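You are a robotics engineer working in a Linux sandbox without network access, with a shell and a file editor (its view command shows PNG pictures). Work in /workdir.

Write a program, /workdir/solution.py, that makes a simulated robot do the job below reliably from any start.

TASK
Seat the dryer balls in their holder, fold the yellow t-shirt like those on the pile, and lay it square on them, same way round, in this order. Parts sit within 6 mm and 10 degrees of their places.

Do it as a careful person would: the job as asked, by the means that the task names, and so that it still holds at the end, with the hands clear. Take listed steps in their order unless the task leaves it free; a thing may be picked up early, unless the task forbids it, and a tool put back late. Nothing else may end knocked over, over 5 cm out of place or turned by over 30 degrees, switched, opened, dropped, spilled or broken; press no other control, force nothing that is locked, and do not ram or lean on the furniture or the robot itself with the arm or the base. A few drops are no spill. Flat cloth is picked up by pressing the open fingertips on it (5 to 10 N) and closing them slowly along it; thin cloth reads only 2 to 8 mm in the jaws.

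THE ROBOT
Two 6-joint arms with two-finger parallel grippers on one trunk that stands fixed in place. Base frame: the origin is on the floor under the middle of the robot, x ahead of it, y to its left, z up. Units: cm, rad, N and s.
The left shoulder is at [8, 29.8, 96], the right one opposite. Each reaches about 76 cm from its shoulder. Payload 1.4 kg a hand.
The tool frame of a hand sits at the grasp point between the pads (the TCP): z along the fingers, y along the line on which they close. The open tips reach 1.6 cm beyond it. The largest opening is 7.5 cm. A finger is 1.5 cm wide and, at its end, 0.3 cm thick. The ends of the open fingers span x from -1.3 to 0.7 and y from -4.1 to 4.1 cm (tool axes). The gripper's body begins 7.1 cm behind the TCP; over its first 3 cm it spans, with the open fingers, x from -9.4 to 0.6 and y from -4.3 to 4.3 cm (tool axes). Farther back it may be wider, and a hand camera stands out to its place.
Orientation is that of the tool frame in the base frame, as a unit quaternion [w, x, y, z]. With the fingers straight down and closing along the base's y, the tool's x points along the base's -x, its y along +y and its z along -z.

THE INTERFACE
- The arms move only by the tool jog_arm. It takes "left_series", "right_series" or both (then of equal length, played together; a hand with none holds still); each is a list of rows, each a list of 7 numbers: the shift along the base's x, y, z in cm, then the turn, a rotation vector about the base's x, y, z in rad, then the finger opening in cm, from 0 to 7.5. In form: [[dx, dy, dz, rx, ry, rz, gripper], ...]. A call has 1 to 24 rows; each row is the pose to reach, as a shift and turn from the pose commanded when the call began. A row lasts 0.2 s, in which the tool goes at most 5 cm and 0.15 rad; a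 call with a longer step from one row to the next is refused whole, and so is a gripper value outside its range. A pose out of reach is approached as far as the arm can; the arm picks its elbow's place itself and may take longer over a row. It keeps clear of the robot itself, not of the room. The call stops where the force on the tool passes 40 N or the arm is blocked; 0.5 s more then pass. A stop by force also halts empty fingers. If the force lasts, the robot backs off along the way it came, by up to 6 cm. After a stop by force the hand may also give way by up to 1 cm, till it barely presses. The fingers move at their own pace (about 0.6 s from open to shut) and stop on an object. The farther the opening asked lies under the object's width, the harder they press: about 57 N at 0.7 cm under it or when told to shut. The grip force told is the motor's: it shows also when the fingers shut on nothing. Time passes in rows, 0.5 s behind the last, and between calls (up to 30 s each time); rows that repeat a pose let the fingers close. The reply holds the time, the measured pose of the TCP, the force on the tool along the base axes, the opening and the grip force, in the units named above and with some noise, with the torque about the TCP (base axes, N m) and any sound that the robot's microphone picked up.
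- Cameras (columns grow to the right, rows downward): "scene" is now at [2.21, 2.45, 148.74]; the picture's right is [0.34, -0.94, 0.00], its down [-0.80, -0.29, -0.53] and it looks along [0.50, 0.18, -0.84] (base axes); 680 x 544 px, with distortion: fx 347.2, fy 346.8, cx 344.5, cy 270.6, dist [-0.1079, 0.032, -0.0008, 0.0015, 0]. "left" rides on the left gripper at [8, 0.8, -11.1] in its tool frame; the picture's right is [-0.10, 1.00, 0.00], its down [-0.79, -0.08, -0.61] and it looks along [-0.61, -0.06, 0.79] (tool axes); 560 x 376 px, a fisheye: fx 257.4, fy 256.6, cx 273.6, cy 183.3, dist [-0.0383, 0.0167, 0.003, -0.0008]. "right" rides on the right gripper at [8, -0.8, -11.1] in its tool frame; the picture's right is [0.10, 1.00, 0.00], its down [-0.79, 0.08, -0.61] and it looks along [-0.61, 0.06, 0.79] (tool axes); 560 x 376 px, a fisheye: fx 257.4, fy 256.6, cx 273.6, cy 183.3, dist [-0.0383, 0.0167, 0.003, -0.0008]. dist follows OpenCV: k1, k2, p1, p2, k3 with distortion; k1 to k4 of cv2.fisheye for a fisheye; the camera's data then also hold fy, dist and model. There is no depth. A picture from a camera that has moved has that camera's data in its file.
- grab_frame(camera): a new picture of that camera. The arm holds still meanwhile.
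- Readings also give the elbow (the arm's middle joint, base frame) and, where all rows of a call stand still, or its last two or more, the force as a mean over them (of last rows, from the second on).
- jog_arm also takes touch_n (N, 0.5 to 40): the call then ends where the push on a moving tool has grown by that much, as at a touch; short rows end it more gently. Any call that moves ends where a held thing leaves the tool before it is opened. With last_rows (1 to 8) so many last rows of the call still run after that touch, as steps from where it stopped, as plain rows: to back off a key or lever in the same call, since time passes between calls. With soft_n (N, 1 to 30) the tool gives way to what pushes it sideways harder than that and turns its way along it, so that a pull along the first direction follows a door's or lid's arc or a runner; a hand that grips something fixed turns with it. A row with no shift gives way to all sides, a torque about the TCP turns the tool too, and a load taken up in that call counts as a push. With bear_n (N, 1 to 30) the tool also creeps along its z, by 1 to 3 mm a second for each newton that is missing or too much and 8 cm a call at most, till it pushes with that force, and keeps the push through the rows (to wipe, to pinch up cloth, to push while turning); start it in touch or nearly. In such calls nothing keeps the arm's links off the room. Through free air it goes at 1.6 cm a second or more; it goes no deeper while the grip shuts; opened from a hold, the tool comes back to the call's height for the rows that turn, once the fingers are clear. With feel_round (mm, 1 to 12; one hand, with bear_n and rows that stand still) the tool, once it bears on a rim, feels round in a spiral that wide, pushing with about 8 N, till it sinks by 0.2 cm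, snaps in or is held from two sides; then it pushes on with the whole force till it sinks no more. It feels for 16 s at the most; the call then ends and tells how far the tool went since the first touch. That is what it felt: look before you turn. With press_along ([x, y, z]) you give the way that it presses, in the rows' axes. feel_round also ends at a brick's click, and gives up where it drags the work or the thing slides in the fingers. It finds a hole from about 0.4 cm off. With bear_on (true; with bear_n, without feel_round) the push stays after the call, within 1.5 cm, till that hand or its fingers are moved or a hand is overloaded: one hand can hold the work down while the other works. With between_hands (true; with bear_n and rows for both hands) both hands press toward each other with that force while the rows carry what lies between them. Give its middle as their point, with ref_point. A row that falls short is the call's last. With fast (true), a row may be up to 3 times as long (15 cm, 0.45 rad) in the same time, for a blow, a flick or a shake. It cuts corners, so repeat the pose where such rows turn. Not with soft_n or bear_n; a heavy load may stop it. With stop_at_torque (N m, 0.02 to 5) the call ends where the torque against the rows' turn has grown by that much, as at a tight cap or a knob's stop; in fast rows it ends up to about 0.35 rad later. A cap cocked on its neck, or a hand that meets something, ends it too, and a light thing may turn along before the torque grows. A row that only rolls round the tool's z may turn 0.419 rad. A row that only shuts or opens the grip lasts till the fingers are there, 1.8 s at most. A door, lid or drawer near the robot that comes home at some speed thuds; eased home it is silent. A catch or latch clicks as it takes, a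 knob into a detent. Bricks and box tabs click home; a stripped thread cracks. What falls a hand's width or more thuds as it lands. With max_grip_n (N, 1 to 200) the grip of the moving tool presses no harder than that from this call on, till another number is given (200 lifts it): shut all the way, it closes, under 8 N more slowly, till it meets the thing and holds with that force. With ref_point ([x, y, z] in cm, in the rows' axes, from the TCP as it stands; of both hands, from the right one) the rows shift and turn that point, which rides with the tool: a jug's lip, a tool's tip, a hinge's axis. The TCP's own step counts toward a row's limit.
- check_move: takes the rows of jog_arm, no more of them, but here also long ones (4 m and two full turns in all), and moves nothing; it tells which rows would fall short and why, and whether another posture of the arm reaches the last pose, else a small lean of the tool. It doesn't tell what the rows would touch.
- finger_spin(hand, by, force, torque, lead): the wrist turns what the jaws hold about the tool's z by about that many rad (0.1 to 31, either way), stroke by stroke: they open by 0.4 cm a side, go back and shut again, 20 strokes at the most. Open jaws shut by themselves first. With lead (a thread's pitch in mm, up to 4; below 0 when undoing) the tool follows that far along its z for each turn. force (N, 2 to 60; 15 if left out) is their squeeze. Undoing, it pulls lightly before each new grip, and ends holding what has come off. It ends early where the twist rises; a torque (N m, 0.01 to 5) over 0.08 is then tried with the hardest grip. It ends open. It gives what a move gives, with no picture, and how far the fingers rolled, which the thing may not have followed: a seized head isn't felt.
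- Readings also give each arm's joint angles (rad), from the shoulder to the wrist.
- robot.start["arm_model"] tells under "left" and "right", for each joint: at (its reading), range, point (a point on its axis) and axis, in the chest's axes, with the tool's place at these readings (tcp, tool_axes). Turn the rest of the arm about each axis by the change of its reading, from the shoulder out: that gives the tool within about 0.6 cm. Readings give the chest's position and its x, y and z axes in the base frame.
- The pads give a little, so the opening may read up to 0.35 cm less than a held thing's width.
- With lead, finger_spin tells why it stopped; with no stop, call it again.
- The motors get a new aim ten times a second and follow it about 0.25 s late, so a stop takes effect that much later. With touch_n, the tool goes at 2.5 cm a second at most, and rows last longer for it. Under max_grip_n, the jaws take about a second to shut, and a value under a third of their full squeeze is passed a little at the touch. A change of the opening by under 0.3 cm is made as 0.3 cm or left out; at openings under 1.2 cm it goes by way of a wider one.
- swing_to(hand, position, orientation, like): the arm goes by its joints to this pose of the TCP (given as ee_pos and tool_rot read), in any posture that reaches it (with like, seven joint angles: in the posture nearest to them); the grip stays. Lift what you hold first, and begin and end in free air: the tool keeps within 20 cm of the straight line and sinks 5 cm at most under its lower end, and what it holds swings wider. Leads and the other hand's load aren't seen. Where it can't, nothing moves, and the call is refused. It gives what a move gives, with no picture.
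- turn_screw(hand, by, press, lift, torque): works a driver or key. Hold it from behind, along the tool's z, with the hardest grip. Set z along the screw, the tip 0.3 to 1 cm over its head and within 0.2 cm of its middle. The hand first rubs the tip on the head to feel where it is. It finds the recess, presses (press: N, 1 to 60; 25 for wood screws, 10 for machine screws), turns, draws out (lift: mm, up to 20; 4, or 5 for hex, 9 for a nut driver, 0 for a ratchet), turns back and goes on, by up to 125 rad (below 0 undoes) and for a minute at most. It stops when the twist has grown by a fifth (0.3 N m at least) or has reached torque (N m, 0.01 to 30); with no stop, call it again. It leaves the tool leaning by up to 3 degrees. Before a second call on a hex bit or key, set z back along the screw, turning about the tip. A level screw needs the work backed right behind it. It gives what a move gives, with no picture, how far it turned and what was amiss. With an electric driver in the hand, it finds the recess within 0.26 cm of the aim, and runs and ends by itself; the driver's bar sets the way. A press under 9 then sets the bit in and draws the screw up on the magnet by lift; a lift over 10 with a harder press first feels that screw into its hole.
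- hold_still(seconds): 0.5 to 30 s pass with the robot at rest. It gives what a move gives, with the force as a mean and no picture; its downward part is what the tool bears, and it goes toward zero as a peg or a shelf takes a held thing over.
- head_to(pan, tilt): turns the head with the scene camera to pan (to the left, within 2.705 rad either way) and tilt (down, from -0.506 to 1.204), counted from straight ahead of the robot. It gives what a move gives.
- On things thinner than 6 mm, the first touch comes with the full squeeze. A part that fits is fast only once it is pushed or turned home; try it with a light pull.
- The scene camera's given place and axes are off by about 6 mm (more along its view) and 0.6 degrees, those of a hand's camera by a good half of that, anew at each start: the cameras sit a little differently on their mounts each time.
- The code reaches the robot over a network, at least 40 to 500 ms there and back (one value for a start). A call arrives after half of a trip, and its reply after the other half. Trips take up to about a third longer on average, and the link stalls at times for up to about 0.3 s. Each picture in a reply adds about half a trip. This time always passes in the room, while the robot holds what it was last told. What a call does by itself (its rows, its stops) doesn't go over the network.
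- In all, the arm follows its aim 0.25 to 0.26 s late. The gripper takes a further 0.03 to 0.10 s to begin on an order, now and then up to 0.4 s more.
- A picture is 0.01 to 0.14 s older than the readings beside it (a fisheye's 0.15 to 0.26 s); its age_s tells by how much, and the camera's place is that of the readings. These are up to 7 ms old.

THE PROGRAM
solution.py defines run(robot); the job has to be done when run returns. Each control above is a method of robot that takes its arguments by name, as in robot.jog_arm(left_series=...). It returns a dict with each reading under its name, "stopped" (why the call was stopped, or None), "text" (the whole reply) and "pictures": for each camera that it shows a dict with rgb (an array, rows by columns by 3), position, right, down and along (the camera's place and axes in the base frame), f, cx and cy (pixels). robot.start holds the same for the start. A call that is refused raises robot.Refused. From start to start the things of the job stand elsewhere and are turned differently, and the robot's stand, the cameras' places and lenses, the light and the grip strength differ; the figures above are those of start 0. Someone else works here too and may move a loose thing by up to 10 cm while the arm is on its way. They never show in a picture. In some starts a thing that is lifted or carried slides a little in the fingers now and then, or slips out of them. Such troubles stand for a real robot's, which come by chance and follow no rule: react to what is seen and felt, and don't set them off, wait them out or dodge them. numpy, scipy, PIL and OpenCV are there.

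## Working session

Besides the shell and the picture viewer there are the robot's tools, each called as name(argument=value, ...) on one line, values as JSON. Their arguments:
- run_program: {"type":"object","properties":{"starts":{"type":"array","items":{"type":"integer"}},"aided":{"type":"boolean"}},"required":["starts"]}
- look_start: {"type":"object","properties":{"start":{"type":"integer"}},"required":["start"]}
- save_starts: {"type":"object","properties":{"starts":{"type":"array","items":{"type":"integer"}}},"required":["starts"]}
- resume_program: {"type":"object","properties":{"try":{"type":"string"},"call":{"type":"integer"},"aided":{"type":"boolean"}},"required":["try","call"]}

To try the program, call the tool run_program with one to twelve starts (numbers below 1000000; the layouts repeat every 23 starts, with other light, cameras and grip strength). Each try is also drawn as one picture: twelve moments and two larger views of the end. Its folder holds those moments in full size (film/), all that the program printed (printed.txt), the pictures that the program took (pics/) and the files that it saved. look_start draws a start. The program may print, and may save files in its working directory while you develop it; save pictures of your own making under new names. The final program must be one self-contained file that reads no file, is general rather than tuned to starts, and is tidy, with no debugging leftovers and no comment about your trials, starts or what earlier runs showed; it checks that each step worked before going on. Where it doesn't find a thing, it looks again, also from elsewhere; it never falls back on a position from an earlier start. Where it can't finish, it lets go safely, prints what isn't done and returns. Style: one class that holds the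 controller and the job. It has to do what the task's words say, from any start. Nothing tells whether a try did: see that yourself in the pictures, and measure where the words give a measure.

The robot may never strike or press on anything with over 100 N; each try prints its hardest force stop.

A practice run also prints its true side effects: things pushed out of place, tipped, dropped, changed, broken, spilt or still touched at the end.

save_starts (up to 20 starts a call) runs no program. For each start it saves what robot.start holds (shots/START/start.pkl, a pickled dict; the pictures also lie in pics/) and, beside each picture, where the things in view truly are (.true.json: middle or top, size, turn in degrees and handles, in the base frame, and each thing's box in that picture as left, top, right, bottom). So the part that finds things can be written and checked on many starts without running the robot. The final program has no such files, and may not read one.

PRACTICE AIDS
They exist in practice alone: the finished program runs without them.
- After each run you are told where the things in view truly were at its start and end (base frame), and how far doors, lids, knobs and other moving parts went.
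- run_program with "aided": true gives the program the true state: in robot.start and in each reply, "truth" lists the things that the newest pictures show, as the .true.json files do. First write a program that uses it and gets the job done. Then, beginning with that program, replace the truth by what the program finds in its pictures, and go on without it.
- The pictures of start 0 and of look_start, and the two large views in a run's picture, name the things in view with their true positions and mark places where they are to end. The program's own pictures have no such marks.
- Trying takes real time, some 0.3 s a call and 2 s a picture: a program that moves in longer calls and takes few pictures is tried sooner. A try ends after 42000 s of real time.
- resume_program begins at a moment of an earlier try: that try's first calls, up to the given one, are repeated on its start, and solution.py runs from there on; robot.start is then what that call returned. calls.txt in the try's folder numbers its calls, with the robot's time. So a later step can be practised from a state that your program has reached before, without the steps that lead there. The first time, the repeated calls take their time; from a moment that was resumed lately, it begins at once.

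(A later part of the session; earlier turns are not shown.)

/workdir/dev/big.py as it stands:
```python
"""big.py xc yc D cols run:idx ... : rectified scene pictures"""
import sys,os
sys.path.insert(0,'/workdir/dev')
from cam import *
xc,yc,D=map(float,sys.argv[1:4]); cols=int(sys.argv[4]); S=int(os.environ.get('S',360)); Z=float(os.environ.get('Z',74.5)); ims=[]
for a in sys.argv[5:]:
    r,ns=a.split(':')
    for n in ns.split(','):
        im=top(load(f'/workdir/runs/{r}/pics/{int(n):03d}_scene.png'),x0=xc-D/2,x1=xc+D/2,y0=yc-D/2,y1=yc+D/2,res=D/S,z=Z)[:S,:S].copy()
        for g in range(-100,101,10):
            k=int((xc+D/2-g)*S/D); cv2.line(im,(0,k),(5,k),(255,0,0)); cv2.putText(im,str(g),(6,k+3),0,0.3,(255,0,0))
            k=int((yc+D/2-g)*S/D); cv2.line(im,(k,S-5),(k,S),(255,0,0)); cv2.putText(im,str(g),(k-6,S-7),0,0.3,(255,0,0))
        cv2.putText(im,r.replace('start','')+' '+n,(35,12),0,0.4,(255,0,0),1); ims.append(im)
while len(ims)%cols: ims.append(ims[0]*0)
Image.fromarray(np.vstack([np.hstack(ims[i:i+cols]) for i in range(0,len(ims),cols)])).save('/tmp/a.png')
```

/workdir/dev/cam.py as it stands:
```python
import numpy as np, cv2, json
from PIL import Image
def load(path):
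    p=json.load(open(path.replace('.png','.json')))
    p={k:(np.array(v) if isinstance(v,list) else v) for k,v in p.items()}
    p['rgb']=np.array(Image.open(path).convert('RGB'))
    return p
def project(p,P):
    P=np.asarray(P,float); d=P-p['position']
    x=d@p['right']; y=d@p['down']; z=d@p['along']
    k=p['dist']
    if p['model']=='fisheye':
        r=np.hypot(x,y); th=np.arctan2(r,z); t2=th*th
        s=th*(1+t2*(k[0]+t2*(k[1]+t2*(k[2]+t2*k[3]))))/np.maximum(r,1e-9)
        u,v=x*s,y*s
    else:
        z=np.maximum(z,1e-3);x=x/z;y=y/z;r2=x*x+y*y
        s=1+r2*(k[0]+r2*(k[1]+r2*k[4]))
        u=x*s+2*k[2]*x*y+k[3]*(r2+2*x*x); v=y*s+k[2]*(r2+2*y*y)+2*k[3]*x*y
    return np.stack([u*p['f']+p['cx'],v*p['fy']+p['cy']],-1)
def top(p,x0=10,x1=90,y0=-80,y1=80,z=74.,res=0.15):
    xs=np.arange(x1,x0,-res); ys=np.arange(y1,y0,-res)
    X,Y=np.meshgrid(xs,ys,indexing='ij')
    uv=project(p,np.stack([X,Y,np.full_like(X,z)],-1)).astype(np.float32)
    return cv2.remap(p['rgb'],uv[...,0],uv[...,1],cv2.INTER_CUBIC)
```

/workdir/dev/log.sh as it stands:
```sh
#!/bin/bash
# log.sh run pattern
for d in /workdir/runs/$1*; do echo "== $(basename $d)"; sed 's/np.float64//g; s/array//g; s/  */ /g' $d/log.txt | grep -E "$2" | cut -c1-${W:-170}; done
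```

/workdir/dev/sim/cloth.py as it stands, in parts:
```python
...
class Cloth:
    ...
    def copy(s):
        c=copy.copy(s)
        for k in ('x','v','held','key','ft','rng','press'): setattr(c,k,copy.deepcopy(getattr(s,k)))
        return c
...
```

View /tmp/a.png

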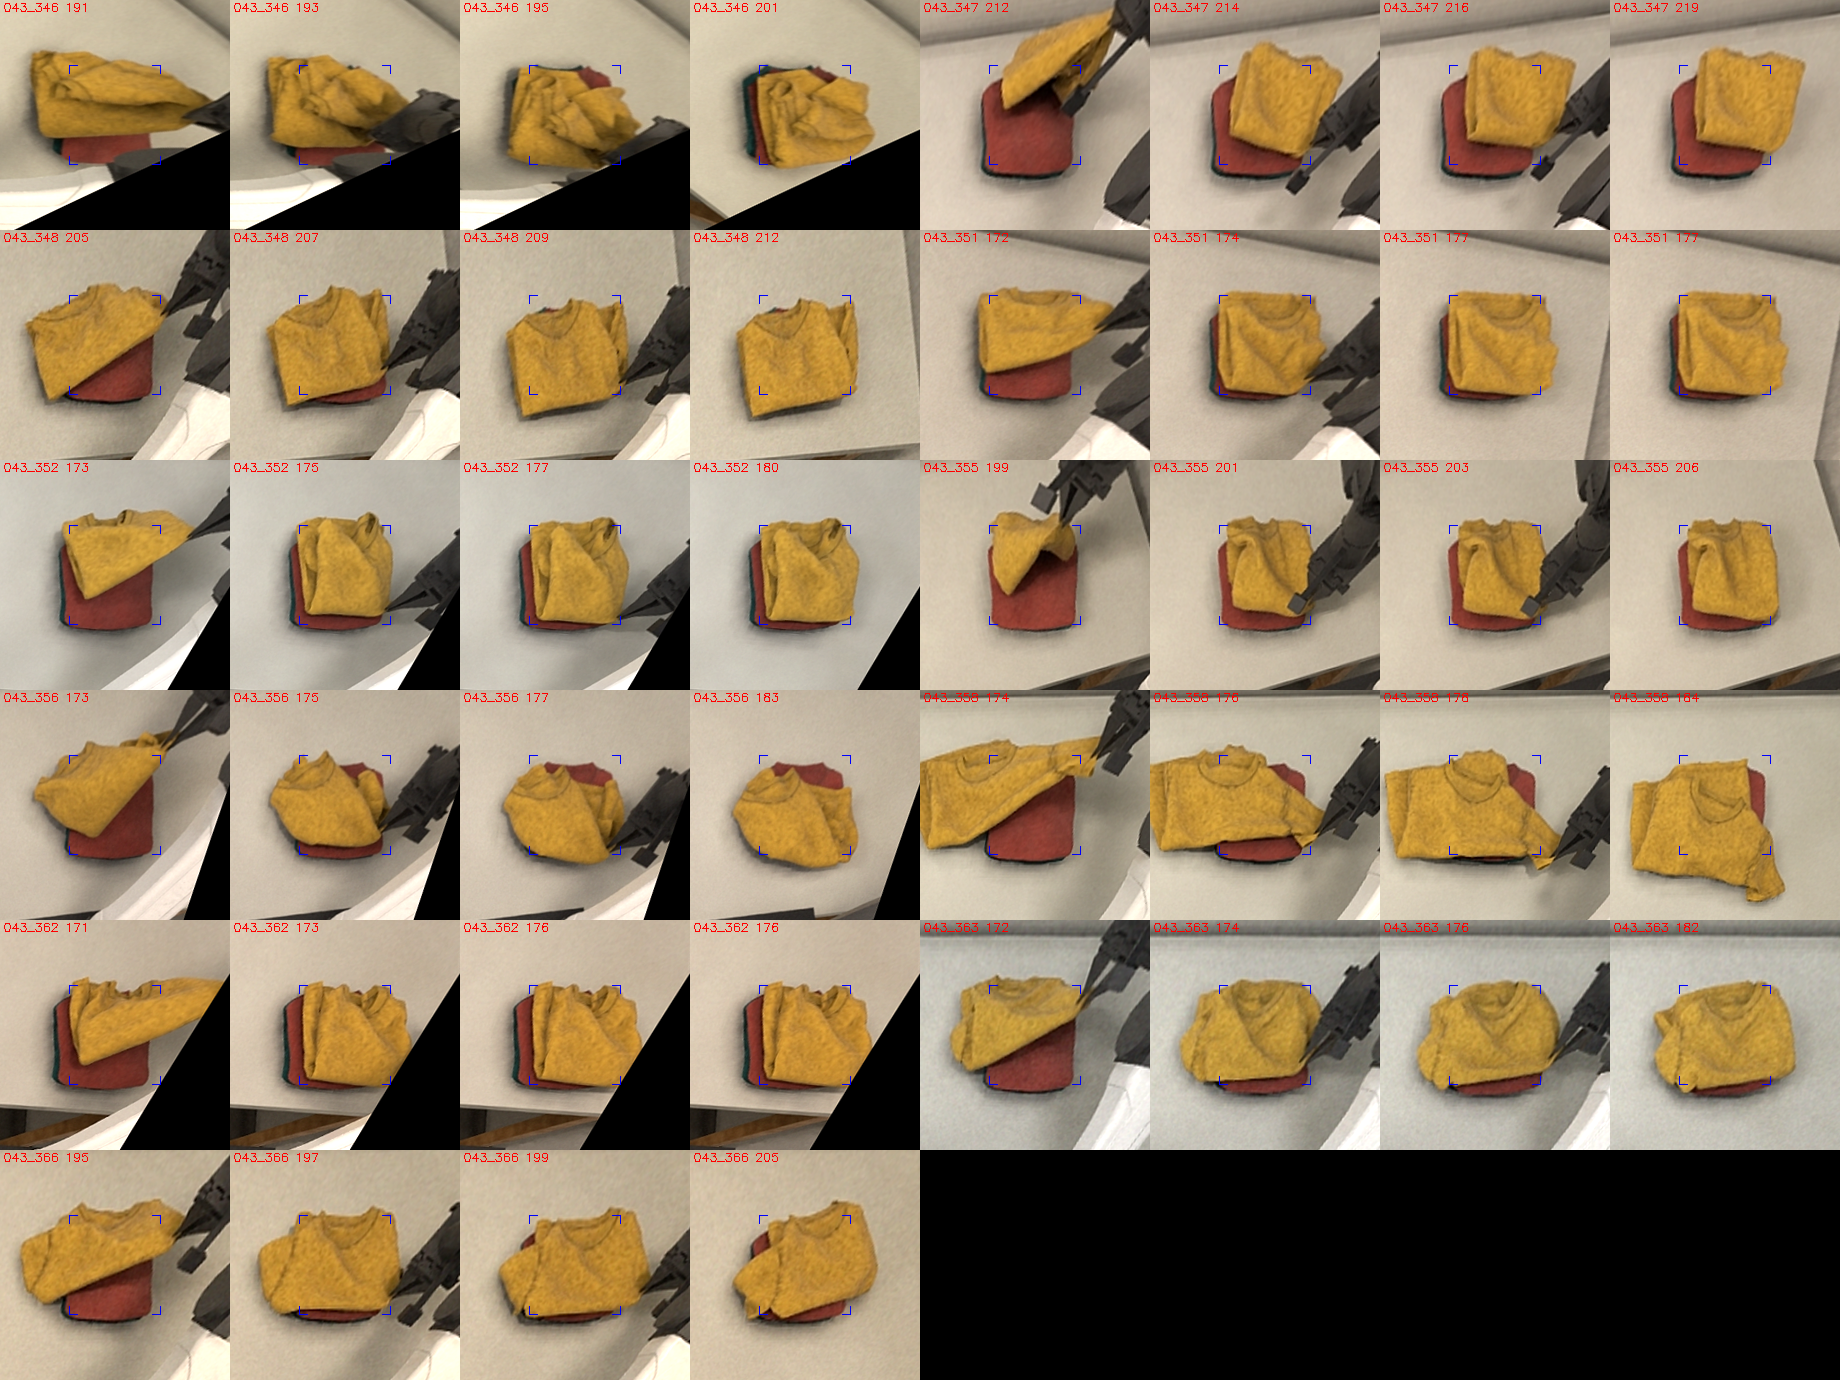

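```bash
cd /workdir; W=230 dev/log.sh 043 'SIDE|fold edge|more|edges' | sed 's/array//g; s/np.float64//g' | head -150
```

```text
== 043_start346
SIDE left left 1.76 13.44 5.76 r 61.84
SIDE left right 28.43 20.8 4.5 r 51.22
 fold edge [10.8 10.7 0.5 10.5 10.5 10.3 10.1 0. 0. 9.2 9. 9.7 10.1 10.5] [([35.9, -2.7, 76.7]), ([61.7, -4.2, 75.6])]
 more {'left': (3.803126858483161), 'right': (2.0084380663186288)} {'left': (8.6), 'right': (8.6)}
 fold edge [7.2 7.1 0. 7.5 7.7 7.7 7.5 0. 0. 7.2 7.2 8. 8.7 9.1] [([35.8, -4.8, 76.5]), ([61.8, -8.1, 75.7])]
 more {'left': (-1.0), 'right': (-1.0)} {'left': (8.6), 'right': (8.6)}
 edges [6.4 6.8 7. 7. 7.2 7.5 7.5 7.5 7.5 7.5 7.5 7.2 7.4 8.4 9.2 9.4] [13.8 13.8 14.1 22.2]
SIDE right right 1.05 12.2 7.0 r 59.74
SIDE right left 30.82 17.97 4.5 r 62.0
 fold edge [ 9.9 9.6 9.5 9. 8.5 8.2 7.9 7.6 7.1 9.9 10.2 10.5 11.5 11.5] [([ 33.9, -12.5, 76.6]), ([ 65.1, -11.6, 75.6])]
 more {'right': (-1.0), 'left': (4.0)} {'right': (9.328468294073417), 'left': (7.3999999999999995)}
 fold edge [9.1 8.8 8.1 7.6 7.1 6.2 5.5 5. 4.2 6.4 6.6 6.7 6.7 7.1] [([33.8, -8.5, 76.3]), ([ 65.2, -12. , 75.7])]
 more {'right': (-1.0), 'left': (-1.0)} {'right': (9.328468294073417), 'left': (7.3999999999999995)}
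 edges [10. 9.7 9.2 8.7 8.2 7.6 6.7 6.2 5.7 5.2 4.5 6.9 7.2 7.2 6.9 6.9] [ 7.1 7.7 8.4 10.6]
== 043_start347
SIDE left left 4.17 13.54 5.66 r 61.82
SIDE left right 28.73 19.95 4.5 r 49.66
 fold edge [ 9.7 9.8 9.8 9.7 9.8 9.8 9.8 9.5 9.5 9.4 9.9 10.2 10.3 10.4] [([37.4, -7.2, 76.5]), ([62.3, -4.7, 75.9])]
 more {'left': (1.5400717619860522), 'right': (2.3616885100757976)} {'left': (8.6), 'right': (8.6)}
 fold edge [8.3 8.6 8.7 8.7 8.8 8.7 8.7 8.6 8.5 8.6 8.7 9. 9.3 9.4] [([37.4, -9.6, 76.2]), ([62.3, -6.4, 75.9])]
 more {'left': (-0.8549955417149135), 'right': (0.35988742439579013)} {'left': (8.6), 'right': (8.6)}
 edges [9.5 9.4 9.4 9.1 9.4 9.5 9.2 9.3 9.1 9. 9. 8.8 9.1 9.2 9.2 9.3] [14.1 13.9 14.1 19.7]
SIDE right right 2.02 12.16 7.04 r 62.05
SIDE right left 28.91 19.12 4.5 r 61.97
 fold edge [9.2 9.1 9.2 9.1 9.2 9. 9.1 8.9 0. 0. 9.4 9.4 9.2 9.6] [([38.5, -9.6, 76.9]), ([ 65.4, -10.3, 76. ])]
 more {'right': (2.6038205175012585), 'left': (2.03842470397932)} {'right': (7.562479790437235), 'left': (8.083217452155306)}
 fold edge [8. 7.9 7.9 8. 8.1 8. 7.9 8. 7.8 7.5 7.8 8.3 8.6 8.8] [([38.3, -7.5, 76.6]), ([65.4, -7.7, 75.9])]
 more {'right': (-0.05005138228131045), 'left': (-0.15017299971561116)} {'right': (7.562479790437235), 'left': (8.083217452155306)}
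 edges [7.8 8.1 8.2 8.3 8.3 8.4 8.3 8.2 8.2 8.1 8.2 7.9 7.8 8.3 8.7 9. ] [9.4 8.5 8.1 7.7]
== 043_start348
SIDE left left 2.32 13.21 5.99 r 60.65
SIDE left right 27.33 16.95 4.5 r 55.41
 fold edge [10.2 10.2 10. 0.6 9.6 10. 0. 0. 0. 10.5 11.3 11.9 12.1 11.7] [([38.8, 3.6, 76.4]), ([64.8, 3.5, 75.9])]
 more {'left': (1.3565595083172894), 'right': (4.0)} {'left': (8.6), 'right': (8.6)}
 fold edge [9. 9. 9. 8.8 8.8 8.6 8.8 8.4 8.5 8.5 8.5 8.9 8.9 9.5] [([39. , -0.5, 76.3]), ([64.8, 2.2, 75.9])]
 more {'left': (-0.0915662294975661), 'right': (0.05706734200202135)} {'left': (8.6), 'right': (8.6)}
 edges [7.8 8. 8.2 8.4 8.6 8.6 8.6 8.8 8.8 9. 9. 8.8 9. 9.4 9.4 9.5] [14.6 14.8 14.4 21. ]
SIDE right right 1.31 12.01 7.19 r 60.39
SIDE right left 28.4 20.47 4.5 r 60.54
 fold edge [9. 9.2 9.6 9.9 9.8 9.9 9.8 9.6 0. 0. 8.6 8.7 8.6 8.2] [([38.1, -8.1, 76.4]), ([ 65.8, -11.8, 75.6])]
 more {'right': (2.811100678295311), 'left': (0.18172660813234742)} {'right': (8.273604897457155), 'left': (8.517276179848631)}
 fold edge [7.2 7.6 8. 8.5 8.8 9. 9. 8.9 0. 0. 8.4 8.5 8.2 8. ] [([38.1, -7.9, 76.4]), ([66. , -9. , 75.6])]
 more {'right': (-0.837707519540901), 'left': (-0.36447190647813343)} {'right': (8.273604897457155), 'left': (8.517276179848631)}
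 edges [5.3 5.4 5.8 6.5 6.9 7.2 7.2 7.2 7.2 7.2 7. 6.8 6.5 6.3 6.1 5.8] [11.6 11.4 10.6 10. ]
== 043_start351
SIDE left left 1.84 12.67 6.53 r 59.62
SIDE left right 27.03 15.58 4.5 r 51.8
 fold edge [10.2 10. 10. 0. 9.3 9.3 0. 0. 0. 8.7 8.7 8.9 9.1 9.3] [([37.3, 2.5, 76.8]), ([63.3, 2.7, 75.6])]
 more {'left': (2.532469111593425), 'right': (0.3395495539051865)} {'left': (8.6), 'right': (8.6)}
 fold edge [8.2 8.4 8.2 0. 0. 0. 0. 0. 0. 8.5 8.5 8.9 9.3 9.3] [([37.3, 2. , 76.6]), ([63.5, 0.3, 75.6])]
 more {'left': (-1.0), 'right': (0.3012485838574861)} {'left': (8.6), 'right': (8.6)}
 edges [8.3 8.5 8.7 8.9 8.9 8.9 8.9 8.9 8.9 9. 9. 9. 8.8 9.2 9.4 9.4] [13.9 13.7 13.9 21.8]
SIDE right right 0.93 12.44 6.76 r 58.89
SIDE right left 28.22 21.02 4.5 r 61.85
 fold edge [10.7 10.5 10.3 10.4 10.4 10.2 10. 9.7 9.5 0. 0. 7.8 7.8 7.2] [([ 35.9, -10. , 76.8]), ([ 64.5, -12. , 75.9])]
 more {'right': (3.971178309304559), 'left': (1.138990927587482)} {'right': (8.676905097202795), 'left': (8.492645612108861)}
 fold edge [7.3 7.5 7.6 7.8 7.8 8. 8.1 8.1 7.9 0. 0. 6.8 6.8 6.2] [([36. , -8.9, 76.6]), ([64.8, -8.2, 76. ])]
 more {'right': (-1.0), 'left': (-1.0)} {'right': (8.676905097202795), 'left': (8.492645612108861)}
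 edges [7.3 7.5 7.7 8. 8. 8.2 8.2 8.3 8.3 8.3 7.9 7.8 7.6 7.6 7.2 6.7] [7.6 8. 7.7 8. ]
== 043_start352
SIDE right right 1.81 13.0 6.2 r 58.58
SIDE right left 28.31 18.98 4.5 r 57.42
 fold edge [8.1 7.9 7.9 7.6 0.8 0. 0. 0. 0. 0. 0. 8.4 7.3 7.9] [([35. , -8.5, 76.9]), ([61.8, -7.2, 75. ])]
 more {'right': (-1.0), 'left': (-1.0)} {'right': (8.6), 'left': (8.6)}
 edges [6.8 6.8 6.5 6.7 6.9 6.8 6.8 7. 6.9 6.9 6.7 6.5 6.6 6.6 6.4 6.9] [13. 12.7 13.1 15.6]
SIDE left left 1.3 12.65 6.55 r 59.64
SIDE left right 27.04 15.17 4.5 r 53.5
 fold edge [11. 10.7 10.7 10.3 10.2 10. 9.7 0. 0. 8.9 8.9 8.6 8.6 8.7] [([36.9, 2.6, 76.9]), ([62.9, 5.6, 75.6])]
 more {'left': (2.238128841661549), 'right': (-1.0)} {'left': (9.799999999999999), 'right': (9.799999999999999)}
 fold edge [9.4 9.5 9.5 9.3 9.6 9.5 0. 0. 0. 9.1 9.1 9.2 9.2 9.1] [([36.8, 3.4, 76.7]), ([63.1, 3.5, 75.6])]
 more {'left': (-0.9523399858950299), 'right': (-1.0)} {'left': (9.799999999999999), 'right': (9.799999999999999)}
 edges [7.7 8.3 8.6 8.9 8.9 9. 9.2 9.3 9.3 9.2 9.2 9.1 9.2 9.2 9.4 9.5] [5. 4.5 5.1 5. ]
== 043_start355
SIDE right right 2.03 12.96 6.24 r 62.07
SIDE right left 28.59 20.28 4.5 r 48.64
 fold edge [7.8 8.2 8.2 0. 8.9 8.9 8.9 0. 0. 9.1 9.1 9.3 9.5 9.6] [([35.3, 4.1, 76.5]), ([63.1, 4.2, 75.7])]
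 more {'right': (-1.0), 'left': (1.1749799834046435)} {'right': (8.6), 'left': (8.6)}
 fold edge [8.2 8.2 8.3 8.7 8.7 8.7 8.7 8.7 0. 8.5 8.9 8.9 8.9 9.2] [([35.3, 5.3, 76.3]), ([62.9, 3.5, 75.2])]
 more {'right': (-1.0), 'left': (0.28197200997221117)} {'right': (8.6), 'left': (8.6)}
 edges [7.6 7.8 7.8 8.2 8.2 8.6 8.6 8.6 8.6 8.6 8.9 8.9 8.9 8.9 8.9 9.1] [13.4 13.6 14. 22.1]
SIDE left left 1.12 12.46 6.74 r 60.01
SIDE left right 29.0 18.95 4.5 r 61.99
 fold edge [9.8 9.7 9.6 9.5 9.5 8.9 8.9 8.6 0. 0. 9.3 9.1 8.2 8. ] [([37.9, 9.5, 76.6]), ([65.6, 10. , 75.8])]
 more {'left': (0.4948973393458722), 'right': (0.6525937565868354)} {'left': (9.44794000664384), 'right': (8.04513139590637)}
 edges [10.5 10.3 10.1 10. 9.9 9.7 9.4 9.3 9. 8.9 9.8 9.7 9.7 9.4 9.3 8. ] [6. 6.5 7.1 7.5]
== 043_start356
SIDE left left 1.67 12.8 6.4 r 58.19
SIDE left right 27.04 14.35 4.5 r 51.82
 fold edge [ 9.6 9.7 9.9 9.3 10. 9.9 9.7 0. 0. 8.3 8.4 8.7 9.3 9.4] [([36.2, 3.9, 77. ]), ([62.8, 5.3, 75.5])]
 more {'left': (2.25222833097191), 'right': (0.35886343879646887)} {'left': (8.6), 'right': (8.6)}
 fold edge [7.4 7.4 7.3 0. 8.8 8.9 8.7 0. 0. 7.7 8. 8.3 9.1 9.3] [([36.3, 3.6, 76.8]), ([62.9, 3.2, 75.8])]
 more {'left': (-1.0), 'right': (-0.18823350667945604)} {'left': (8.6), 'right': (8.6)}
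 edges [7. 7.5 7.5 8. 8.3 8.5 8.6 8.6 8.7 8.5 8.2 7.8 7.7 7.8 8.5 8.5] [12.8 13.2 13.7 18.2]
SIDE right right 1.78 12.38 6.82 r 58.64
SIDE right left 27.05 16.56 4.5 r 57.31
 fold edge [9.5 9.4 9.3 9. 8.7 8.6 8. 0. 0. 0. 8.9 8.9 7.8 7.3] [([37.8, -8.8, 76.9]), ([63.3, -8.5, 75.8])]
 more {'right': (-0.9298099573713294), 'left': (-1.0)} {'right': (9.762975463375074), 'left': (8.773635617307663)}
 edges [10.2 10.1 9.5 9.5 9. 8.8 8.3 7.8 7.5 6.8 7.8 7.8 7.8 7.9 6.6 5.9] [7.3 7.8 7.8 7.8]
== 043_start358
SIDE left left 1.65 12.64 6.56 r 59.71
SIDE left right 27.47 16.85 4.5 r 55.19
 fold edge [ 9.1 9.8 9.8 10. 10.1 10.4 10.4 10.5 10.8 10.9 11.6 11.9 12. 11.8] [([36.8, 3.7, 76.9]), ([63.6, 4. , 76.1])]
 more {'left': (0.6222527697412197), 'right': (4.0)} {'left': (8.6), 'right': (8.6)}
 fold edge [ 8.7 8.7 8.5 8.5 8.7 8.7 8.7 8.7 8.8 8.9 9.2 9.5 9.8 10.1] [([36.5, -0.5, 76.4]), ([63.6, 3.5, 76.2])]
 more {'left': (-1.0), 'right': (1.2414560028981612)} {'left': (8.6), 'right': (8.6)}
 fold edge [8.5 8.5 8.1 8.3 8.1 8.1 8.2 8.3 8.2 8.5 8.6 8.7 9.2 9.4]
 edges [8. 8.5 9. 9.3 9.3 9. 9.1 9. 8.9 9. 8.9 9. 8.9 9.2 9.3 9.5] [14.2 13.9 13.8 17.5]
SIDE right right 0.89 12.47 6.73 r 58.55
SIDE right left 28.99 17.09 4.5 r 54.81
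 fold edge [9.4 9.2 9. 8.8 8.6 0. 0. 0. 0. 0. 0. 8.7 8.1 7.1] [([35.6, -7.5, 76.9]), ([ 63. , -10.2, 75.6])]
 more {'right': (1.2685641856316572), 'left': (-1.0)} {'right': (8.55611376120923), 'left': (8.907889774116176)}
 fold edge [8.3 8.3 8.3 8.1 8.1 0. 0. 0. 0. 0. 0. 9.1 8.7 7.1] [([35.4, -8.2, 76.8]), ([63.3, -8.9, 75.7])]
 more {'right': (-0.9259399208022465), 'left': (-1.0)} {'right': (8.55611376120923), 'left': (8.907889774116176)}
 edges [7. 7.2 7.3 7.3 7.3 7.1 7. 6.9 6.6 6.2 7.1 7.7 7.5 8.5 8.5 5.8] [8.2 9.4 9.4 9.7]
== 043_start359
SIDE right right 1.83 12.25 6.95 r 61.98
SIDE right left 26.78 17.09 4.5 r 57.96
 fold edge [10.1 9.8 9.7 9.3 8.8 8.3 0. 0. 0. 8.9 8.8 8.3 6.7 6.7] [([40.2, -6.1, 76.8]), ([66. , -5.6, 75.6])]
 more {'right': (2.522108493176752), 'left': (-1.0)} {'right': (8.6), 'left': (8.6)}
 fold edge [8.5 8.2 8. 0. 0. 0. 0. 0. 0. 9.5 9.4 8.7 7. 6.9] [([40.2, -6.7, 76.9]), ([66. , -3. , 75.7])]
 more {'right': (-0.5111578999571229), 'left': (-1.0)} {'right': (8.6), 'left': (8.6)}
 edges [ 7.4 7.8 7.8 7.8 7.9 7.9 7.9 7.8 7.6 8.6 9.7 10.3 9.9 9.9 8.1 7.2] [12.8 12.5 12.9 19.4]
SIDE left left 1.71 12.52 6.68 r 61.15
SIDE left right 27.01 20.84 4.5 r 58.96
 fold edge [11.1 11.2 11.2 11. 10.9 10.8 10.3 0. 0. 9.8 9.8 9.5 8.9 8.5] [([40.3, 5.5, 76.5]), ([66.3, 9.1, 76.2])]
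 more {'left': (3.465513850737608), 'right': (0.5349441822785295)} {'left': (9.799999999999999), 'right': (8.85551083513035)}
 fold edge [8.3 8.7 8.7 0. 8.9 9. 0. 0. 0. 9.1 9.2 9. 8.7 8.4] [([40.4, 4.9, 76.3]), ([67.2, 5.8, 76.3])]
 more {'left': (-1.0), 'right': (-0.40580835312935903)} {'left': (9.799999999999999), 'right': (8.85551083513035)}
 edges [8. 8.4 8.6 8.7 8.8 9.2 9.2 9.3 9.2 9.2 9.4 9.2 9.1 9. 8.8 8.6] [6.6 6.3 5.9 7.9]
== 043_start362
SIDE right right 1.46 12.79 6.41 r 58.47
SIDE right left 28.35 21.11 4.5 r 59.46
 fold edge [8.3 8.3 8.5 8.7 8.9 8.8 8.6 8.4 0. 0. 0. 7.3 6.9 6.7] [([34.7, -6. , 77.1]), ([63.5, -6.3, 75.5])]
 more {'right': (0.6158781242288853), 'left': (-1.0)} {'right': (8.6), 'left': (8.6)}
 edges [7.2 7.4 7.5 7.5 7.7 7.9 7.9 7.8 7.8 7.6 7.6 7.2 6.7 6.5 6.1 5.7] [13.2 13.3 13.8 21.7]
SIDE left left 1.56 12.56 6.64 r 59.58
SIDE left right 28.47 20.86 4.5 r 57.59
 fold edge [ 9.3 9.5 9.7 9.7 10. 10. 10. 10. 9.9 10.1 10.1 10.1 10.2 10.2] [([36.9, 4.2, 76.8]), ([62.6, 6.8, 76.1])]
 more {'left': (-1.0), 'right': (0.31631731785319417)} {'left': (9.799999999999999), 'right': (9.799999999999999)}
 edges [ 8.6 8.6 9. 9.4 9.7 9.9 10.1 10.1 10.1 10. 10. 10. 10.2 10.3 10.3 10.3] [6.2 6.7 6.9 5.4]
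== 043_start363
SIDE left left 1.99 12.92 6.28 r 58.2
SIDE left right 26.53 15.89 4.5 r 50.73
 fold edge [9.6 9.4 2.6 1.5 0. 0. 0. 0. 0. 0. 8.8 9.6 9.1 7.7] [([34.3, 3.1, 77. ]), ([59.2, 2.5, 75.9])]
 more {'left': (1.682527527663268), 'right': (0.02717988555660611)} {'left': (8.6), 'right': (8.6)}
 fold edge [8.6 8.6 2.6 1.3 0. 0. 0. 0. 0. 0. 9.2 9.6 9.1 7.9] [([34.4, 3. , 77. ]), ([59.3, 0.8, 75.8])]
 more {'left': (-0.3187774974262787), 'right': (0.19930333382687238)} {'left': (8.6), 'right': (8.6)}
 edges [9.3 9.2 9.2 8.9 8.5 8.3 8. 7.6 7.1 6.3 6.8 7.4 9.3 9.7 8.8 7.4] [13.9 13.7 13.5 18.3]
SIDE right right 1.53 12.87 6.33 r 57.0
```

```bash
cd /workdir; cat dev/stage.py; cat dev/sheet.py; ls runs/043_start352/pics | grep scene.png | tr '\n' ' '
```

```text
"""stage.py cols run... : the parked-arm scene pictures (LOOKs) of the shirt, centred on the lane"""
import sys,glob,os,re
sys.path.insert(0,'/workdir/dev')
from cam import *
S=int(os.environ.get('S',220)); D=float(os.environ.get('D',66)); cols=int(sys.argv[1]); rows=[]
for a in sys.argv[2:]:
    r,*f=a.split(':'); d=glob.glob(f'/workdir/runs/{r}*')[0]; log=open(d+'/log.txt').read()
    lane=float(re.search(r'LANE (\S+)',log)[1]); T=[float(t) for t in re.findall(r'LOOK (\S+)',log)]
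    ps=sorted(glob.glob(d+'/pics/*_scene.png')); import json
    calls=[l for l in open(d+'/calls.txt')]
    # scene pictures that follow a LOOK time
    ts=[float(l.split()[1]) for l in calls if 'grab_frame' in l]
    ps=sorted(p for p in glob.glob(d+'/pics/*.png') if not os.path.basename(p).startswith('000')); ts=ts[len(ts)-len(ps):]
    ts,ps=zip(*[(t,p) for t,p in zip(ts,ps) if 'scene' in p])
    pick=sorted({min(range(len(ts)),key=lambda k:abs(ts[k]-t-0.3)+(9 if ts[k]<t-0.06 else 0)) for t in T})
    if f: pick=eval('pick['+f[0].replace('..',':')+']')
    ims=[]
    for k in pick[:cols]:
        im=top(load(ps[k]),x0=49-D/2,x1=49+D/2,y0=lane-D/2,y1=lane+D/2,res=D/S,z=74.5)[:S,:S].copy()
        cv2.putText(im,os.path.basename(d).replace('start','')+' '+os.path.basename(ps[k])[:3],(3,11),0,0.38,(255,0,0),1); ims.append(im)
    rows.append(np.hstack(ims+[ims[0]*0]*(cols-len(ims))))
Image.fromarray(np.vstack(rows)).save('/tmp/a.png')
"""sheet.py xc yc D cols run[:first] ... : all scene pictures of these runs"""
import sys,glob,os,subprocess
args=[]
for a in sys.argv[5:]:
    r,*f=a.split(':'); r=os.path.basename(glob.glob(f'/workdir/runs/{r}*')[0]) if '_' not in r else r
    ns=[int(os.path.basename(p)[:3]) for p in sorted(glob.glob(f'/workdir/runs/{r}/pics/*_scene.png'))]
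    if f: ns=eval('ns['+f[0].replace('..',':')+']')
    if ns: args.append(r+':'+','.join(map(str,ns)))
subprocess.run(['python3','/workdir/dev/big.py']+sys.argv[1:5]+args)
000_scene.png 003_scene.png 005_scene.png 017_scene.png 030_scene.png 042_scene.png 055_scene.png 056_scene.png 057_scene.png 065_scene.png 082_scene.png 094_scene.png 107_scene.png 123_scene.png 126_scene.png 141_scene.png 143_scene.png 146_scene.png 156_scene.png 158_scene.png 161_scene.png 162_scene.png 171_scene.png 173_scene.png 175_scene.png 177_scene.png 180_scene.png 
```

```bash
cd /workdir; cat > dev/sides.py <<'E'
"""sides.py RUN_startS... : all scene pictures from the flat shirt to the strip"""
import sys,glob,os,re
sys.path.insert(0,'/workdir/dev')
from cam import *
S=int(os.environ.get('S',270)); D=float(os.environ.get('D',50)); C=int(os.environ.get('C',7)); rows=[]
for r in sys.argv[1:]:
    d=glob.glob(f'/workdir/runs/{r}*')[0]; log=open(d+'/log.txt').read()
    pre,post=log.split('SIDE',1); t0=float(re.findall(r'LOOK (\S+)',pre)[-1])
    o=re.findall(r'body \[ *(\S+) +(\S+?) *\]',pre)[-1]; x,y=float(o[0])-18,float(o[1])
    t1=float(re.findall(r'LOOK (\S+)',re.split('HALF|axis.*\n.*\nSLIDE',post)[0])[-1])
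    ts=[float(l.split()[1]) for l in open(d+'/calls.txt') if 'grab_frame' in l]
    ps=sorted(p for p in glob.glob(d+'/pics/*.png') if not os.path.basename(p).startswith('000')); ts=ts[len(ts)-len(ps):]
    ims=[]
    for t,p in zip(ts,ps):
        if 'scene' in p and t0-0.06<=t<=t1+1.2:
            im=top(load(p),x0=x-D/2,x1=x+D/2,y0=y-D/2,y1=y+D/2,res=D/S,z=74.5)[:S,:S].copy()
            cv2.putText(im,os.path.basename(d).replace('start','')+' '+os.path.basename(p)[:3],(3,11),0,0.38,(255,0,0),1); ims.append(im)
    ims=ims[:C]; rows.append(np.hstack(ims+[ims[0]*0]*(C-len(ims))))
Image.fromarray(np.vstack(rows)).save('/tmp/a.png')
E
python3 dev/sides.py 043_start352 043_start363 043_start346 043_start347 043_start351
```

```text
(no output)
```

View /tmp/a.png

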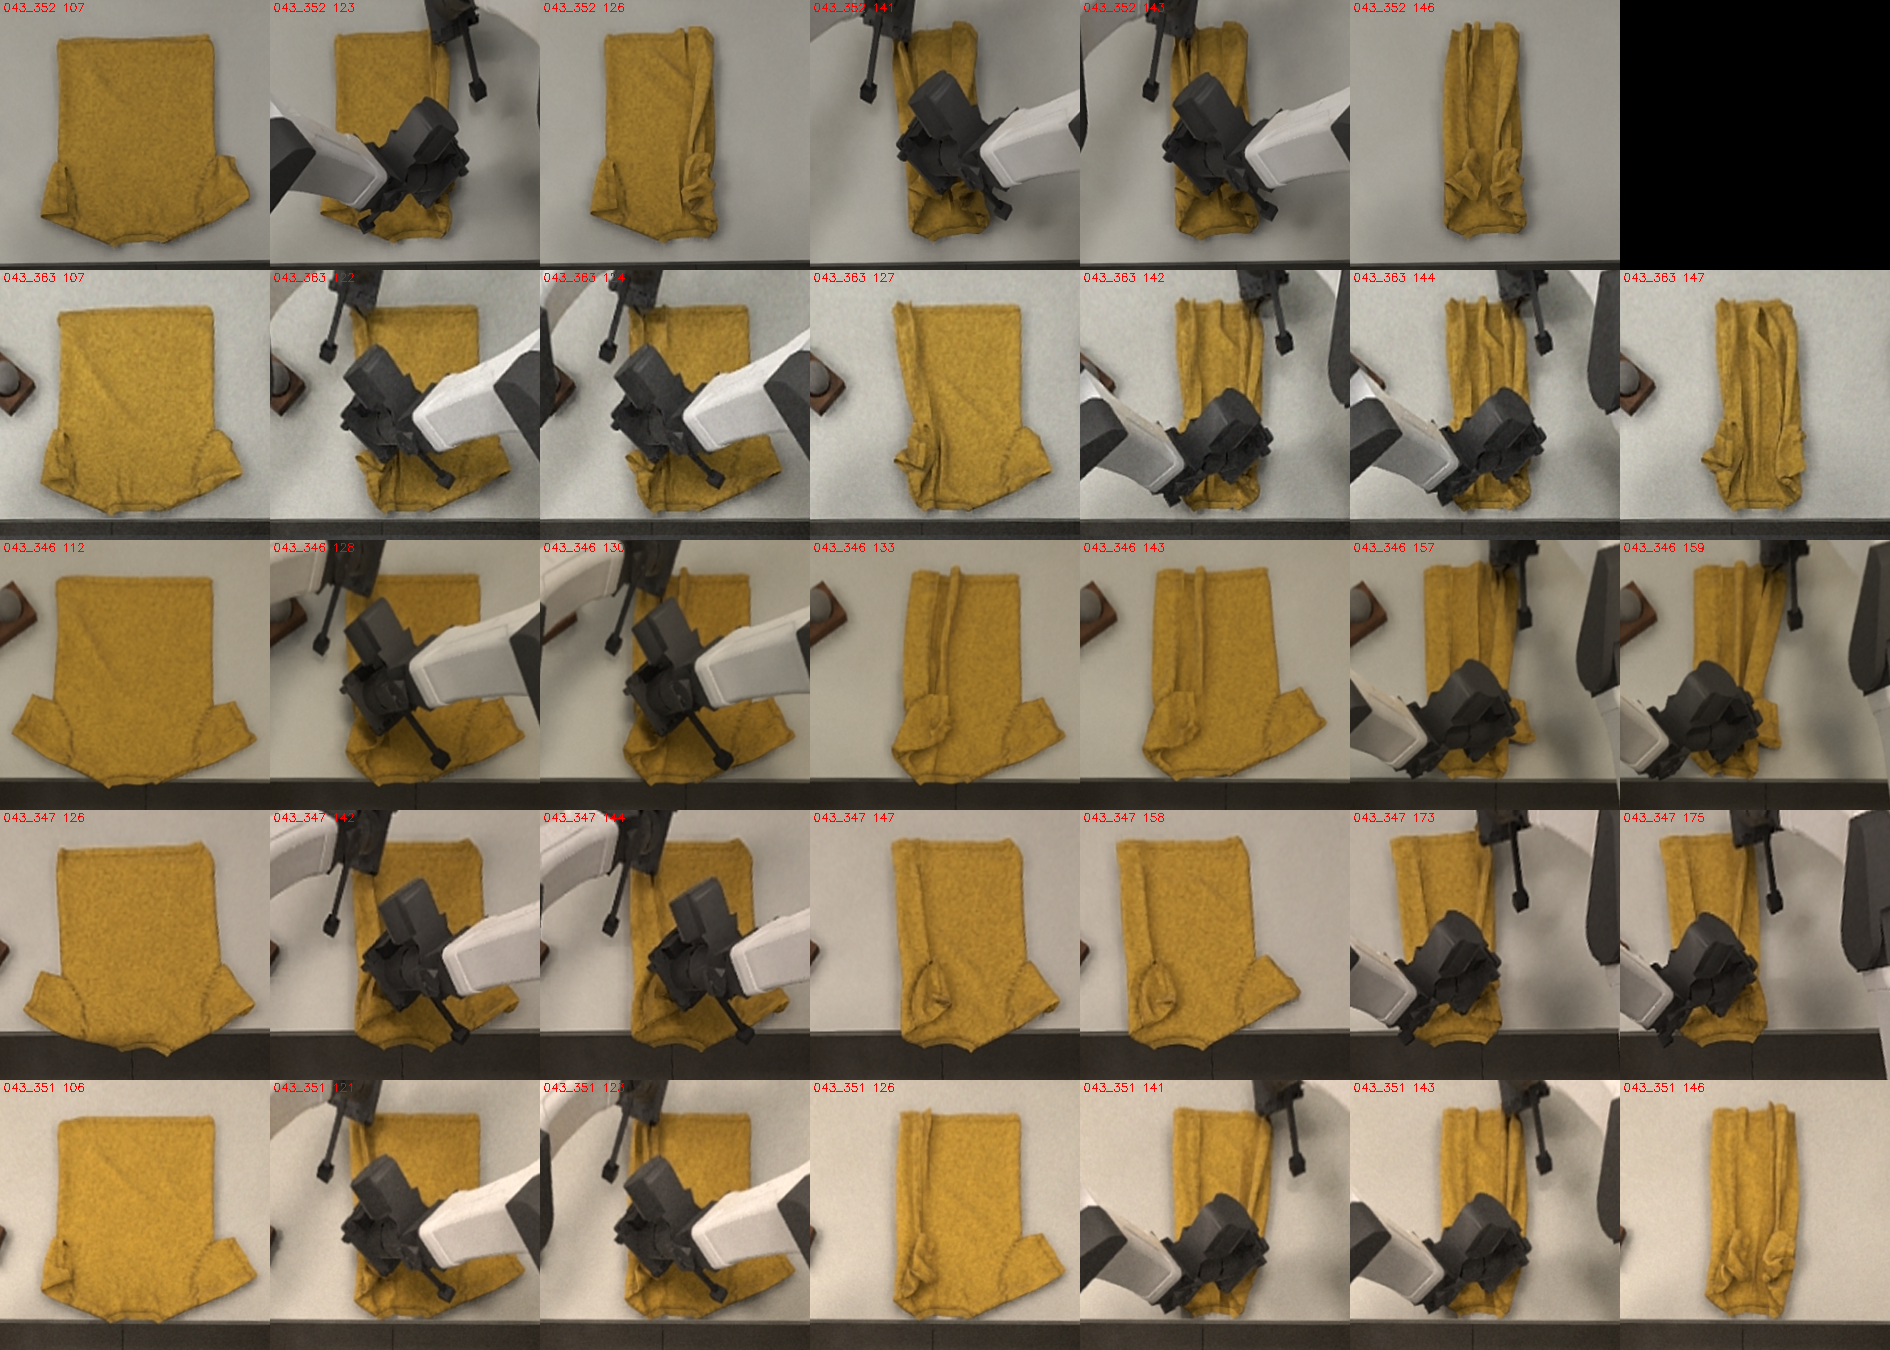

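```bash
cd /workdir; diff src_v5/d_job.py src/d_job.py | head -150; grep -n 'FOLD_LINE\|OVERLAP' src_v5/a_head.py; S=300 C=4 python3 dev/packs.py 042
```

```text
229c229
<         """Each hand's way over the fold line. The sleeve's begins in the air, where that hand waits."""
---
>         """Each hand's way most of the way over the fold line. The sleeve's begins in the air."""
234,235c234,235
<                 end = FOLD_LINE - 0.5 - (b - FOLD_LINE)
<                 route = [(a, b, 0)] + [(a - 0.3, *point) for point in arc(b, end, 0.8, (35, 80, 130)) + [(end, 1.5)]]
---
>                 end = min(2 * FOLD_LINE + 2 - b, b - 4)
>                 route = [(a, b, 0)] + [(a - 0.3, *point) for point in arc(b, end, 1.0, (35, 80, 130)) + [(end, 1.6)]]
237c237
<                 wait, end = min(12, b - 3), FOLD_LINE + 0.5 - 0.65 * (b - FOLD_LINE)
---
>                 wait, end = min(12, b - 3), min(4.5, b - 5)
244,245c244,266
<     def fold_side(self, frame, side, hands):
<         """Folds one side in. The hand from across turns the sleeve out of the other arm's way first."""
---
>     def draw_fold_in(self, frame, side, poses, lines):
>         """Watches a side's fold, and draws each hand on until the fold lies on that hand's line."""
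>         inward, stations = at(placed((0, SIDE[side]), 0, frame.yaw), 0), np.arange(6, 33, 2)
>         for limit in (4, 2.5):
>             a, b = self.yellow_in(frame)
>             edges = vec(*((-SIDE[side] * b[abs(a - station) < 1]).max(initial=0) for station in stations))
>             seen = edges > max(np.percentile(edges, 75) - 2.5, 4)
>             note('  fold edge', edges, [self.tip(h) for h in poses])  #DBG
>             if seen.sum() < 6:
>                 return
>             fold = np.polyfit(stations[seen], edges[seen], 1)
>             more = {hand: np.clip(2 * (np.polyval(fold, 4 if hand == side else 28) - 0.2 - line), -1, limit)
>                     for hand, line in lines.items() if hand in poses}
>             note('  more', more, lines)  #DBG
>             if max(more.values()) < 0.8:
>                 return
>             poses = {hand: [(path[-1][0] + more[hand] * inward, path[-1][1])] for hand, path in poses.items()}
>             if not self.draw(poses, 0, None, 1.5):
>                 return
>         a, b = self.yellow_in(frame); note('  fold edge', vec(*((-SIDE[side] * b[abs(a - k) < 1]).max(initial=0) for k in stations)))  #DBG
> 
>     def fold_side(self, frame, side, lines):
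>         """Folds one side in to the hands' lines. The sleeve is first turned out of the other arm's way."""
247c268
<         spots = {hand: spot for hand, spot in self.fold_spots(frame, side).items() if hand in hands}
---
>         spots = {hand: spot for hand, spot in self.fold_spots(frame, side).items() if hand in lines}
253c274
<         if across in hands:
---
>         if across in lines:
260d280
<             self.look(); note('  waiting', [t['own_corners'] for t in self.things if 'yellow' in t['name']])  #DBG
262c282
<         if side in hands and self.holds_cloth(poses):
---
>         if side in lines and self.holds_cloth(poses):
264,266c284,285
<         if self.holds_cloth(hands):
<             self.draw(poses, 0, None, 2.5)
<             a, b = self.yellow_in(frame); note('  fold edge', [round(float((-SIDE[side] * b[abs(a - k) < 1]).max(initial=0)), 1) for k in (2, 6, 9, 12, 15, 18, 22, 26, 29, 31, 33)])  #DBG
---
>         if self.holds_cloth(lines) and self.draw(poses, 0, None, 2.5):
>             self.draw_fold_in(frame, side, poses, lines)
268c287,288
<             self.release(poses, inward)
---
>             if START % 2: return self.release(poses, inward)  #DBG
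>             self.release(poses, 2.5 * inward, brush=True)
292c312,314
<             hands = HANDS
---
>             parts = {side: (1, 7), OTHER[side]: (24, 32)}
>             first = {hand: self.side_edge(frame, OTHER[side], *part) if k else FOLD_LINE for hand, part in parts.items()}
>             lines = {hand: FOLD_LINE + np.clip(0.7 * (FOLD_LINE - edge), -1.2, 1.2) for hand, edge in first.items()}
294c316
<                 self.fold_side(frame, side, hands)
---
>                 self.fold_side(frame, side, lines)
296,299c318,321
<                 note('  edges', [round(float(self.side_edge(frame, side, k - 1, k + 1)), 1) for k in (2, 6, 9, 12, 15, 18, 22, 26, 29, 31, 33)], [round(float(self.side_edge(frame, OTHER[side], k - 1, k + 1)), 1) for k in (2, 9, 18, 31)])  #DBG
<                 hands = [hand for hand, part in ((side, (1, 6)), (OTHER[side], (22, 33)))
<                          if self.side_edge(frame, side, *part) > FOLD_LINE + 3.3]
<                 if not hands:
---
>                 note('  edges', vec(*(self.side_edge(frame, side, k - 1, k + 1) for k in range(2, 33, 2))), vec(*(self.side_edge(frame, OTHER[side], k - 1, k + 1) for k in (2, 9, 18, 28))))  #DBG
>                 excess = {hand: self.side_edge(frame, side, *parts[hand]) - line for hand, line in lines.items()}
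>                 lines = {hand: line for hand, line in lines.items() if excess[hand] > 2.4}
>                 if not lines:
301,302c323
<                 if _: raise RuntimeError('side')  #DBG
<             else:
---
>             if max(excess.values()) > 4:
308c329
<         half, spots = np.clip((left + right) / 2 - 2.2, 5.2, 6.5), {}
---
>         half, spots = np.clip((left + right) / 2 - 2.0, 5.6, 6.8), {}
319c340
<         short = max(self.edge + 2.5, 24) - nearest
---
>         short = max(self.edge + 2.5, 26.5) - nearest
323c344
<             return self.slide(spots, yaws, -(short + 1.5) * toward(frame.yaw))
---
>             return self.slide(spots, yaws, -min(short + 1.5, 12) * toward(frame.yaw))
328c349
<             end, taut = pull + frame.length - start - OVERLAP, b + 0.6 * np.sign(b)
---
>             end, taut = pull + frame.length - start, b + 0.6 * np.sign(b)
334c355
<         poses = self.grasp(routes, {hand: frame.yaw - 180 - 75 * SIDE[hand] for hand in HANDS}, None, 3.2, 15)
---
>         poses = self.grasp(routes, {hand: frame.yaw - 180 - 75 * SIDE[hand] for hand in HANDS}, None, 3.2, 15, 6)
342c363
<             offset = np.clip((hem - pull, corners.mean()), -3, 3)
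---
>             offset = np.clip((hem - pull, corners.mean() - 0.5), -3, 3)
345c366
<         return self.release(HANDS, (2, 0))
---
>         return self.release(HANDS, (4, 0), brush=True)
354c375,376
<             if self.packet_frame(0).length < 26:
---
>             self.packet_frame(0)  #DBG
>             if np.ptp(self.shirt.points[:, 0]) < 28:
365a388,389
>         lift = 18
>         lift = (15.5, 18, 20)[START % 3]  #DBG
367,368c391,392
<             spot, first, goal + 11 * back, first + turn,
<             lambda p: (distance('right', p) < 73) & (p[:, 0] < self.edge + TABLE_DEPTH - 7))
---
>             spot, first, goal + 0.6 * (lift - 4) * back, first + turn,
>             lambda p: (distance('right', p) < 69) & (p[:, 0] < self.edge + TABLE_DEPTH - 7))
370,374c394,400
<         route = [at(spot, TABLE), *level(points, TABLE + np.interp(gone, [0, 6, 14], [4.5, 9, 12]))]
<         route += [at(goal + k * back, PILE_TOP + z) for k, z in ((7.5, 7.5), (4.5, 5.5), (1.5, 2.8), (1.1, 1.6))]
<         turns = [about_z(angle - first) for angle in (first, *headings)] + [about_z(turn)] * 4
<         note('DRAG', spot, goal, 'turn', turn)  #DBG
<         poses = self.grasp({'right': route}, {'right': wrap(first + 90)}, turns, width=4)
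---
>         heights = np.minimum(np.interp(gone, (0, 6, 14, 20), (4.5, 9, 15, lift)),
>                              np.interp(gone[-1] - gone, (22, 32), (lift, 13)))
>         route = [at(spot, TABLE), *level(points, TABLE + heights)]
>         route += [at(goal + k * back, PILE_TOP + z) for k, z in ((4.5, 8.5), (1.5, 3.5), (0, 2))]
>         turns = [about_z(angle - first) for angle in (first, *headings)] + [about_z(turn)] * 3
>         note('DRAG', spot, goal, 'turn', turn, 'lift', lift)  #DBG
>         poses = self.grasp({'right': route}, {'right': wrap(first + 90)}, turns, width=4, roll=6)
377c403
<         for k in (-7, -4):  #DBG
48:FOLD_LINE = 8.1  # from the shirt's middle to a side's fold
49:OVERLAP = 2.0  # of the collar beyond the hem in a folded shirt
```

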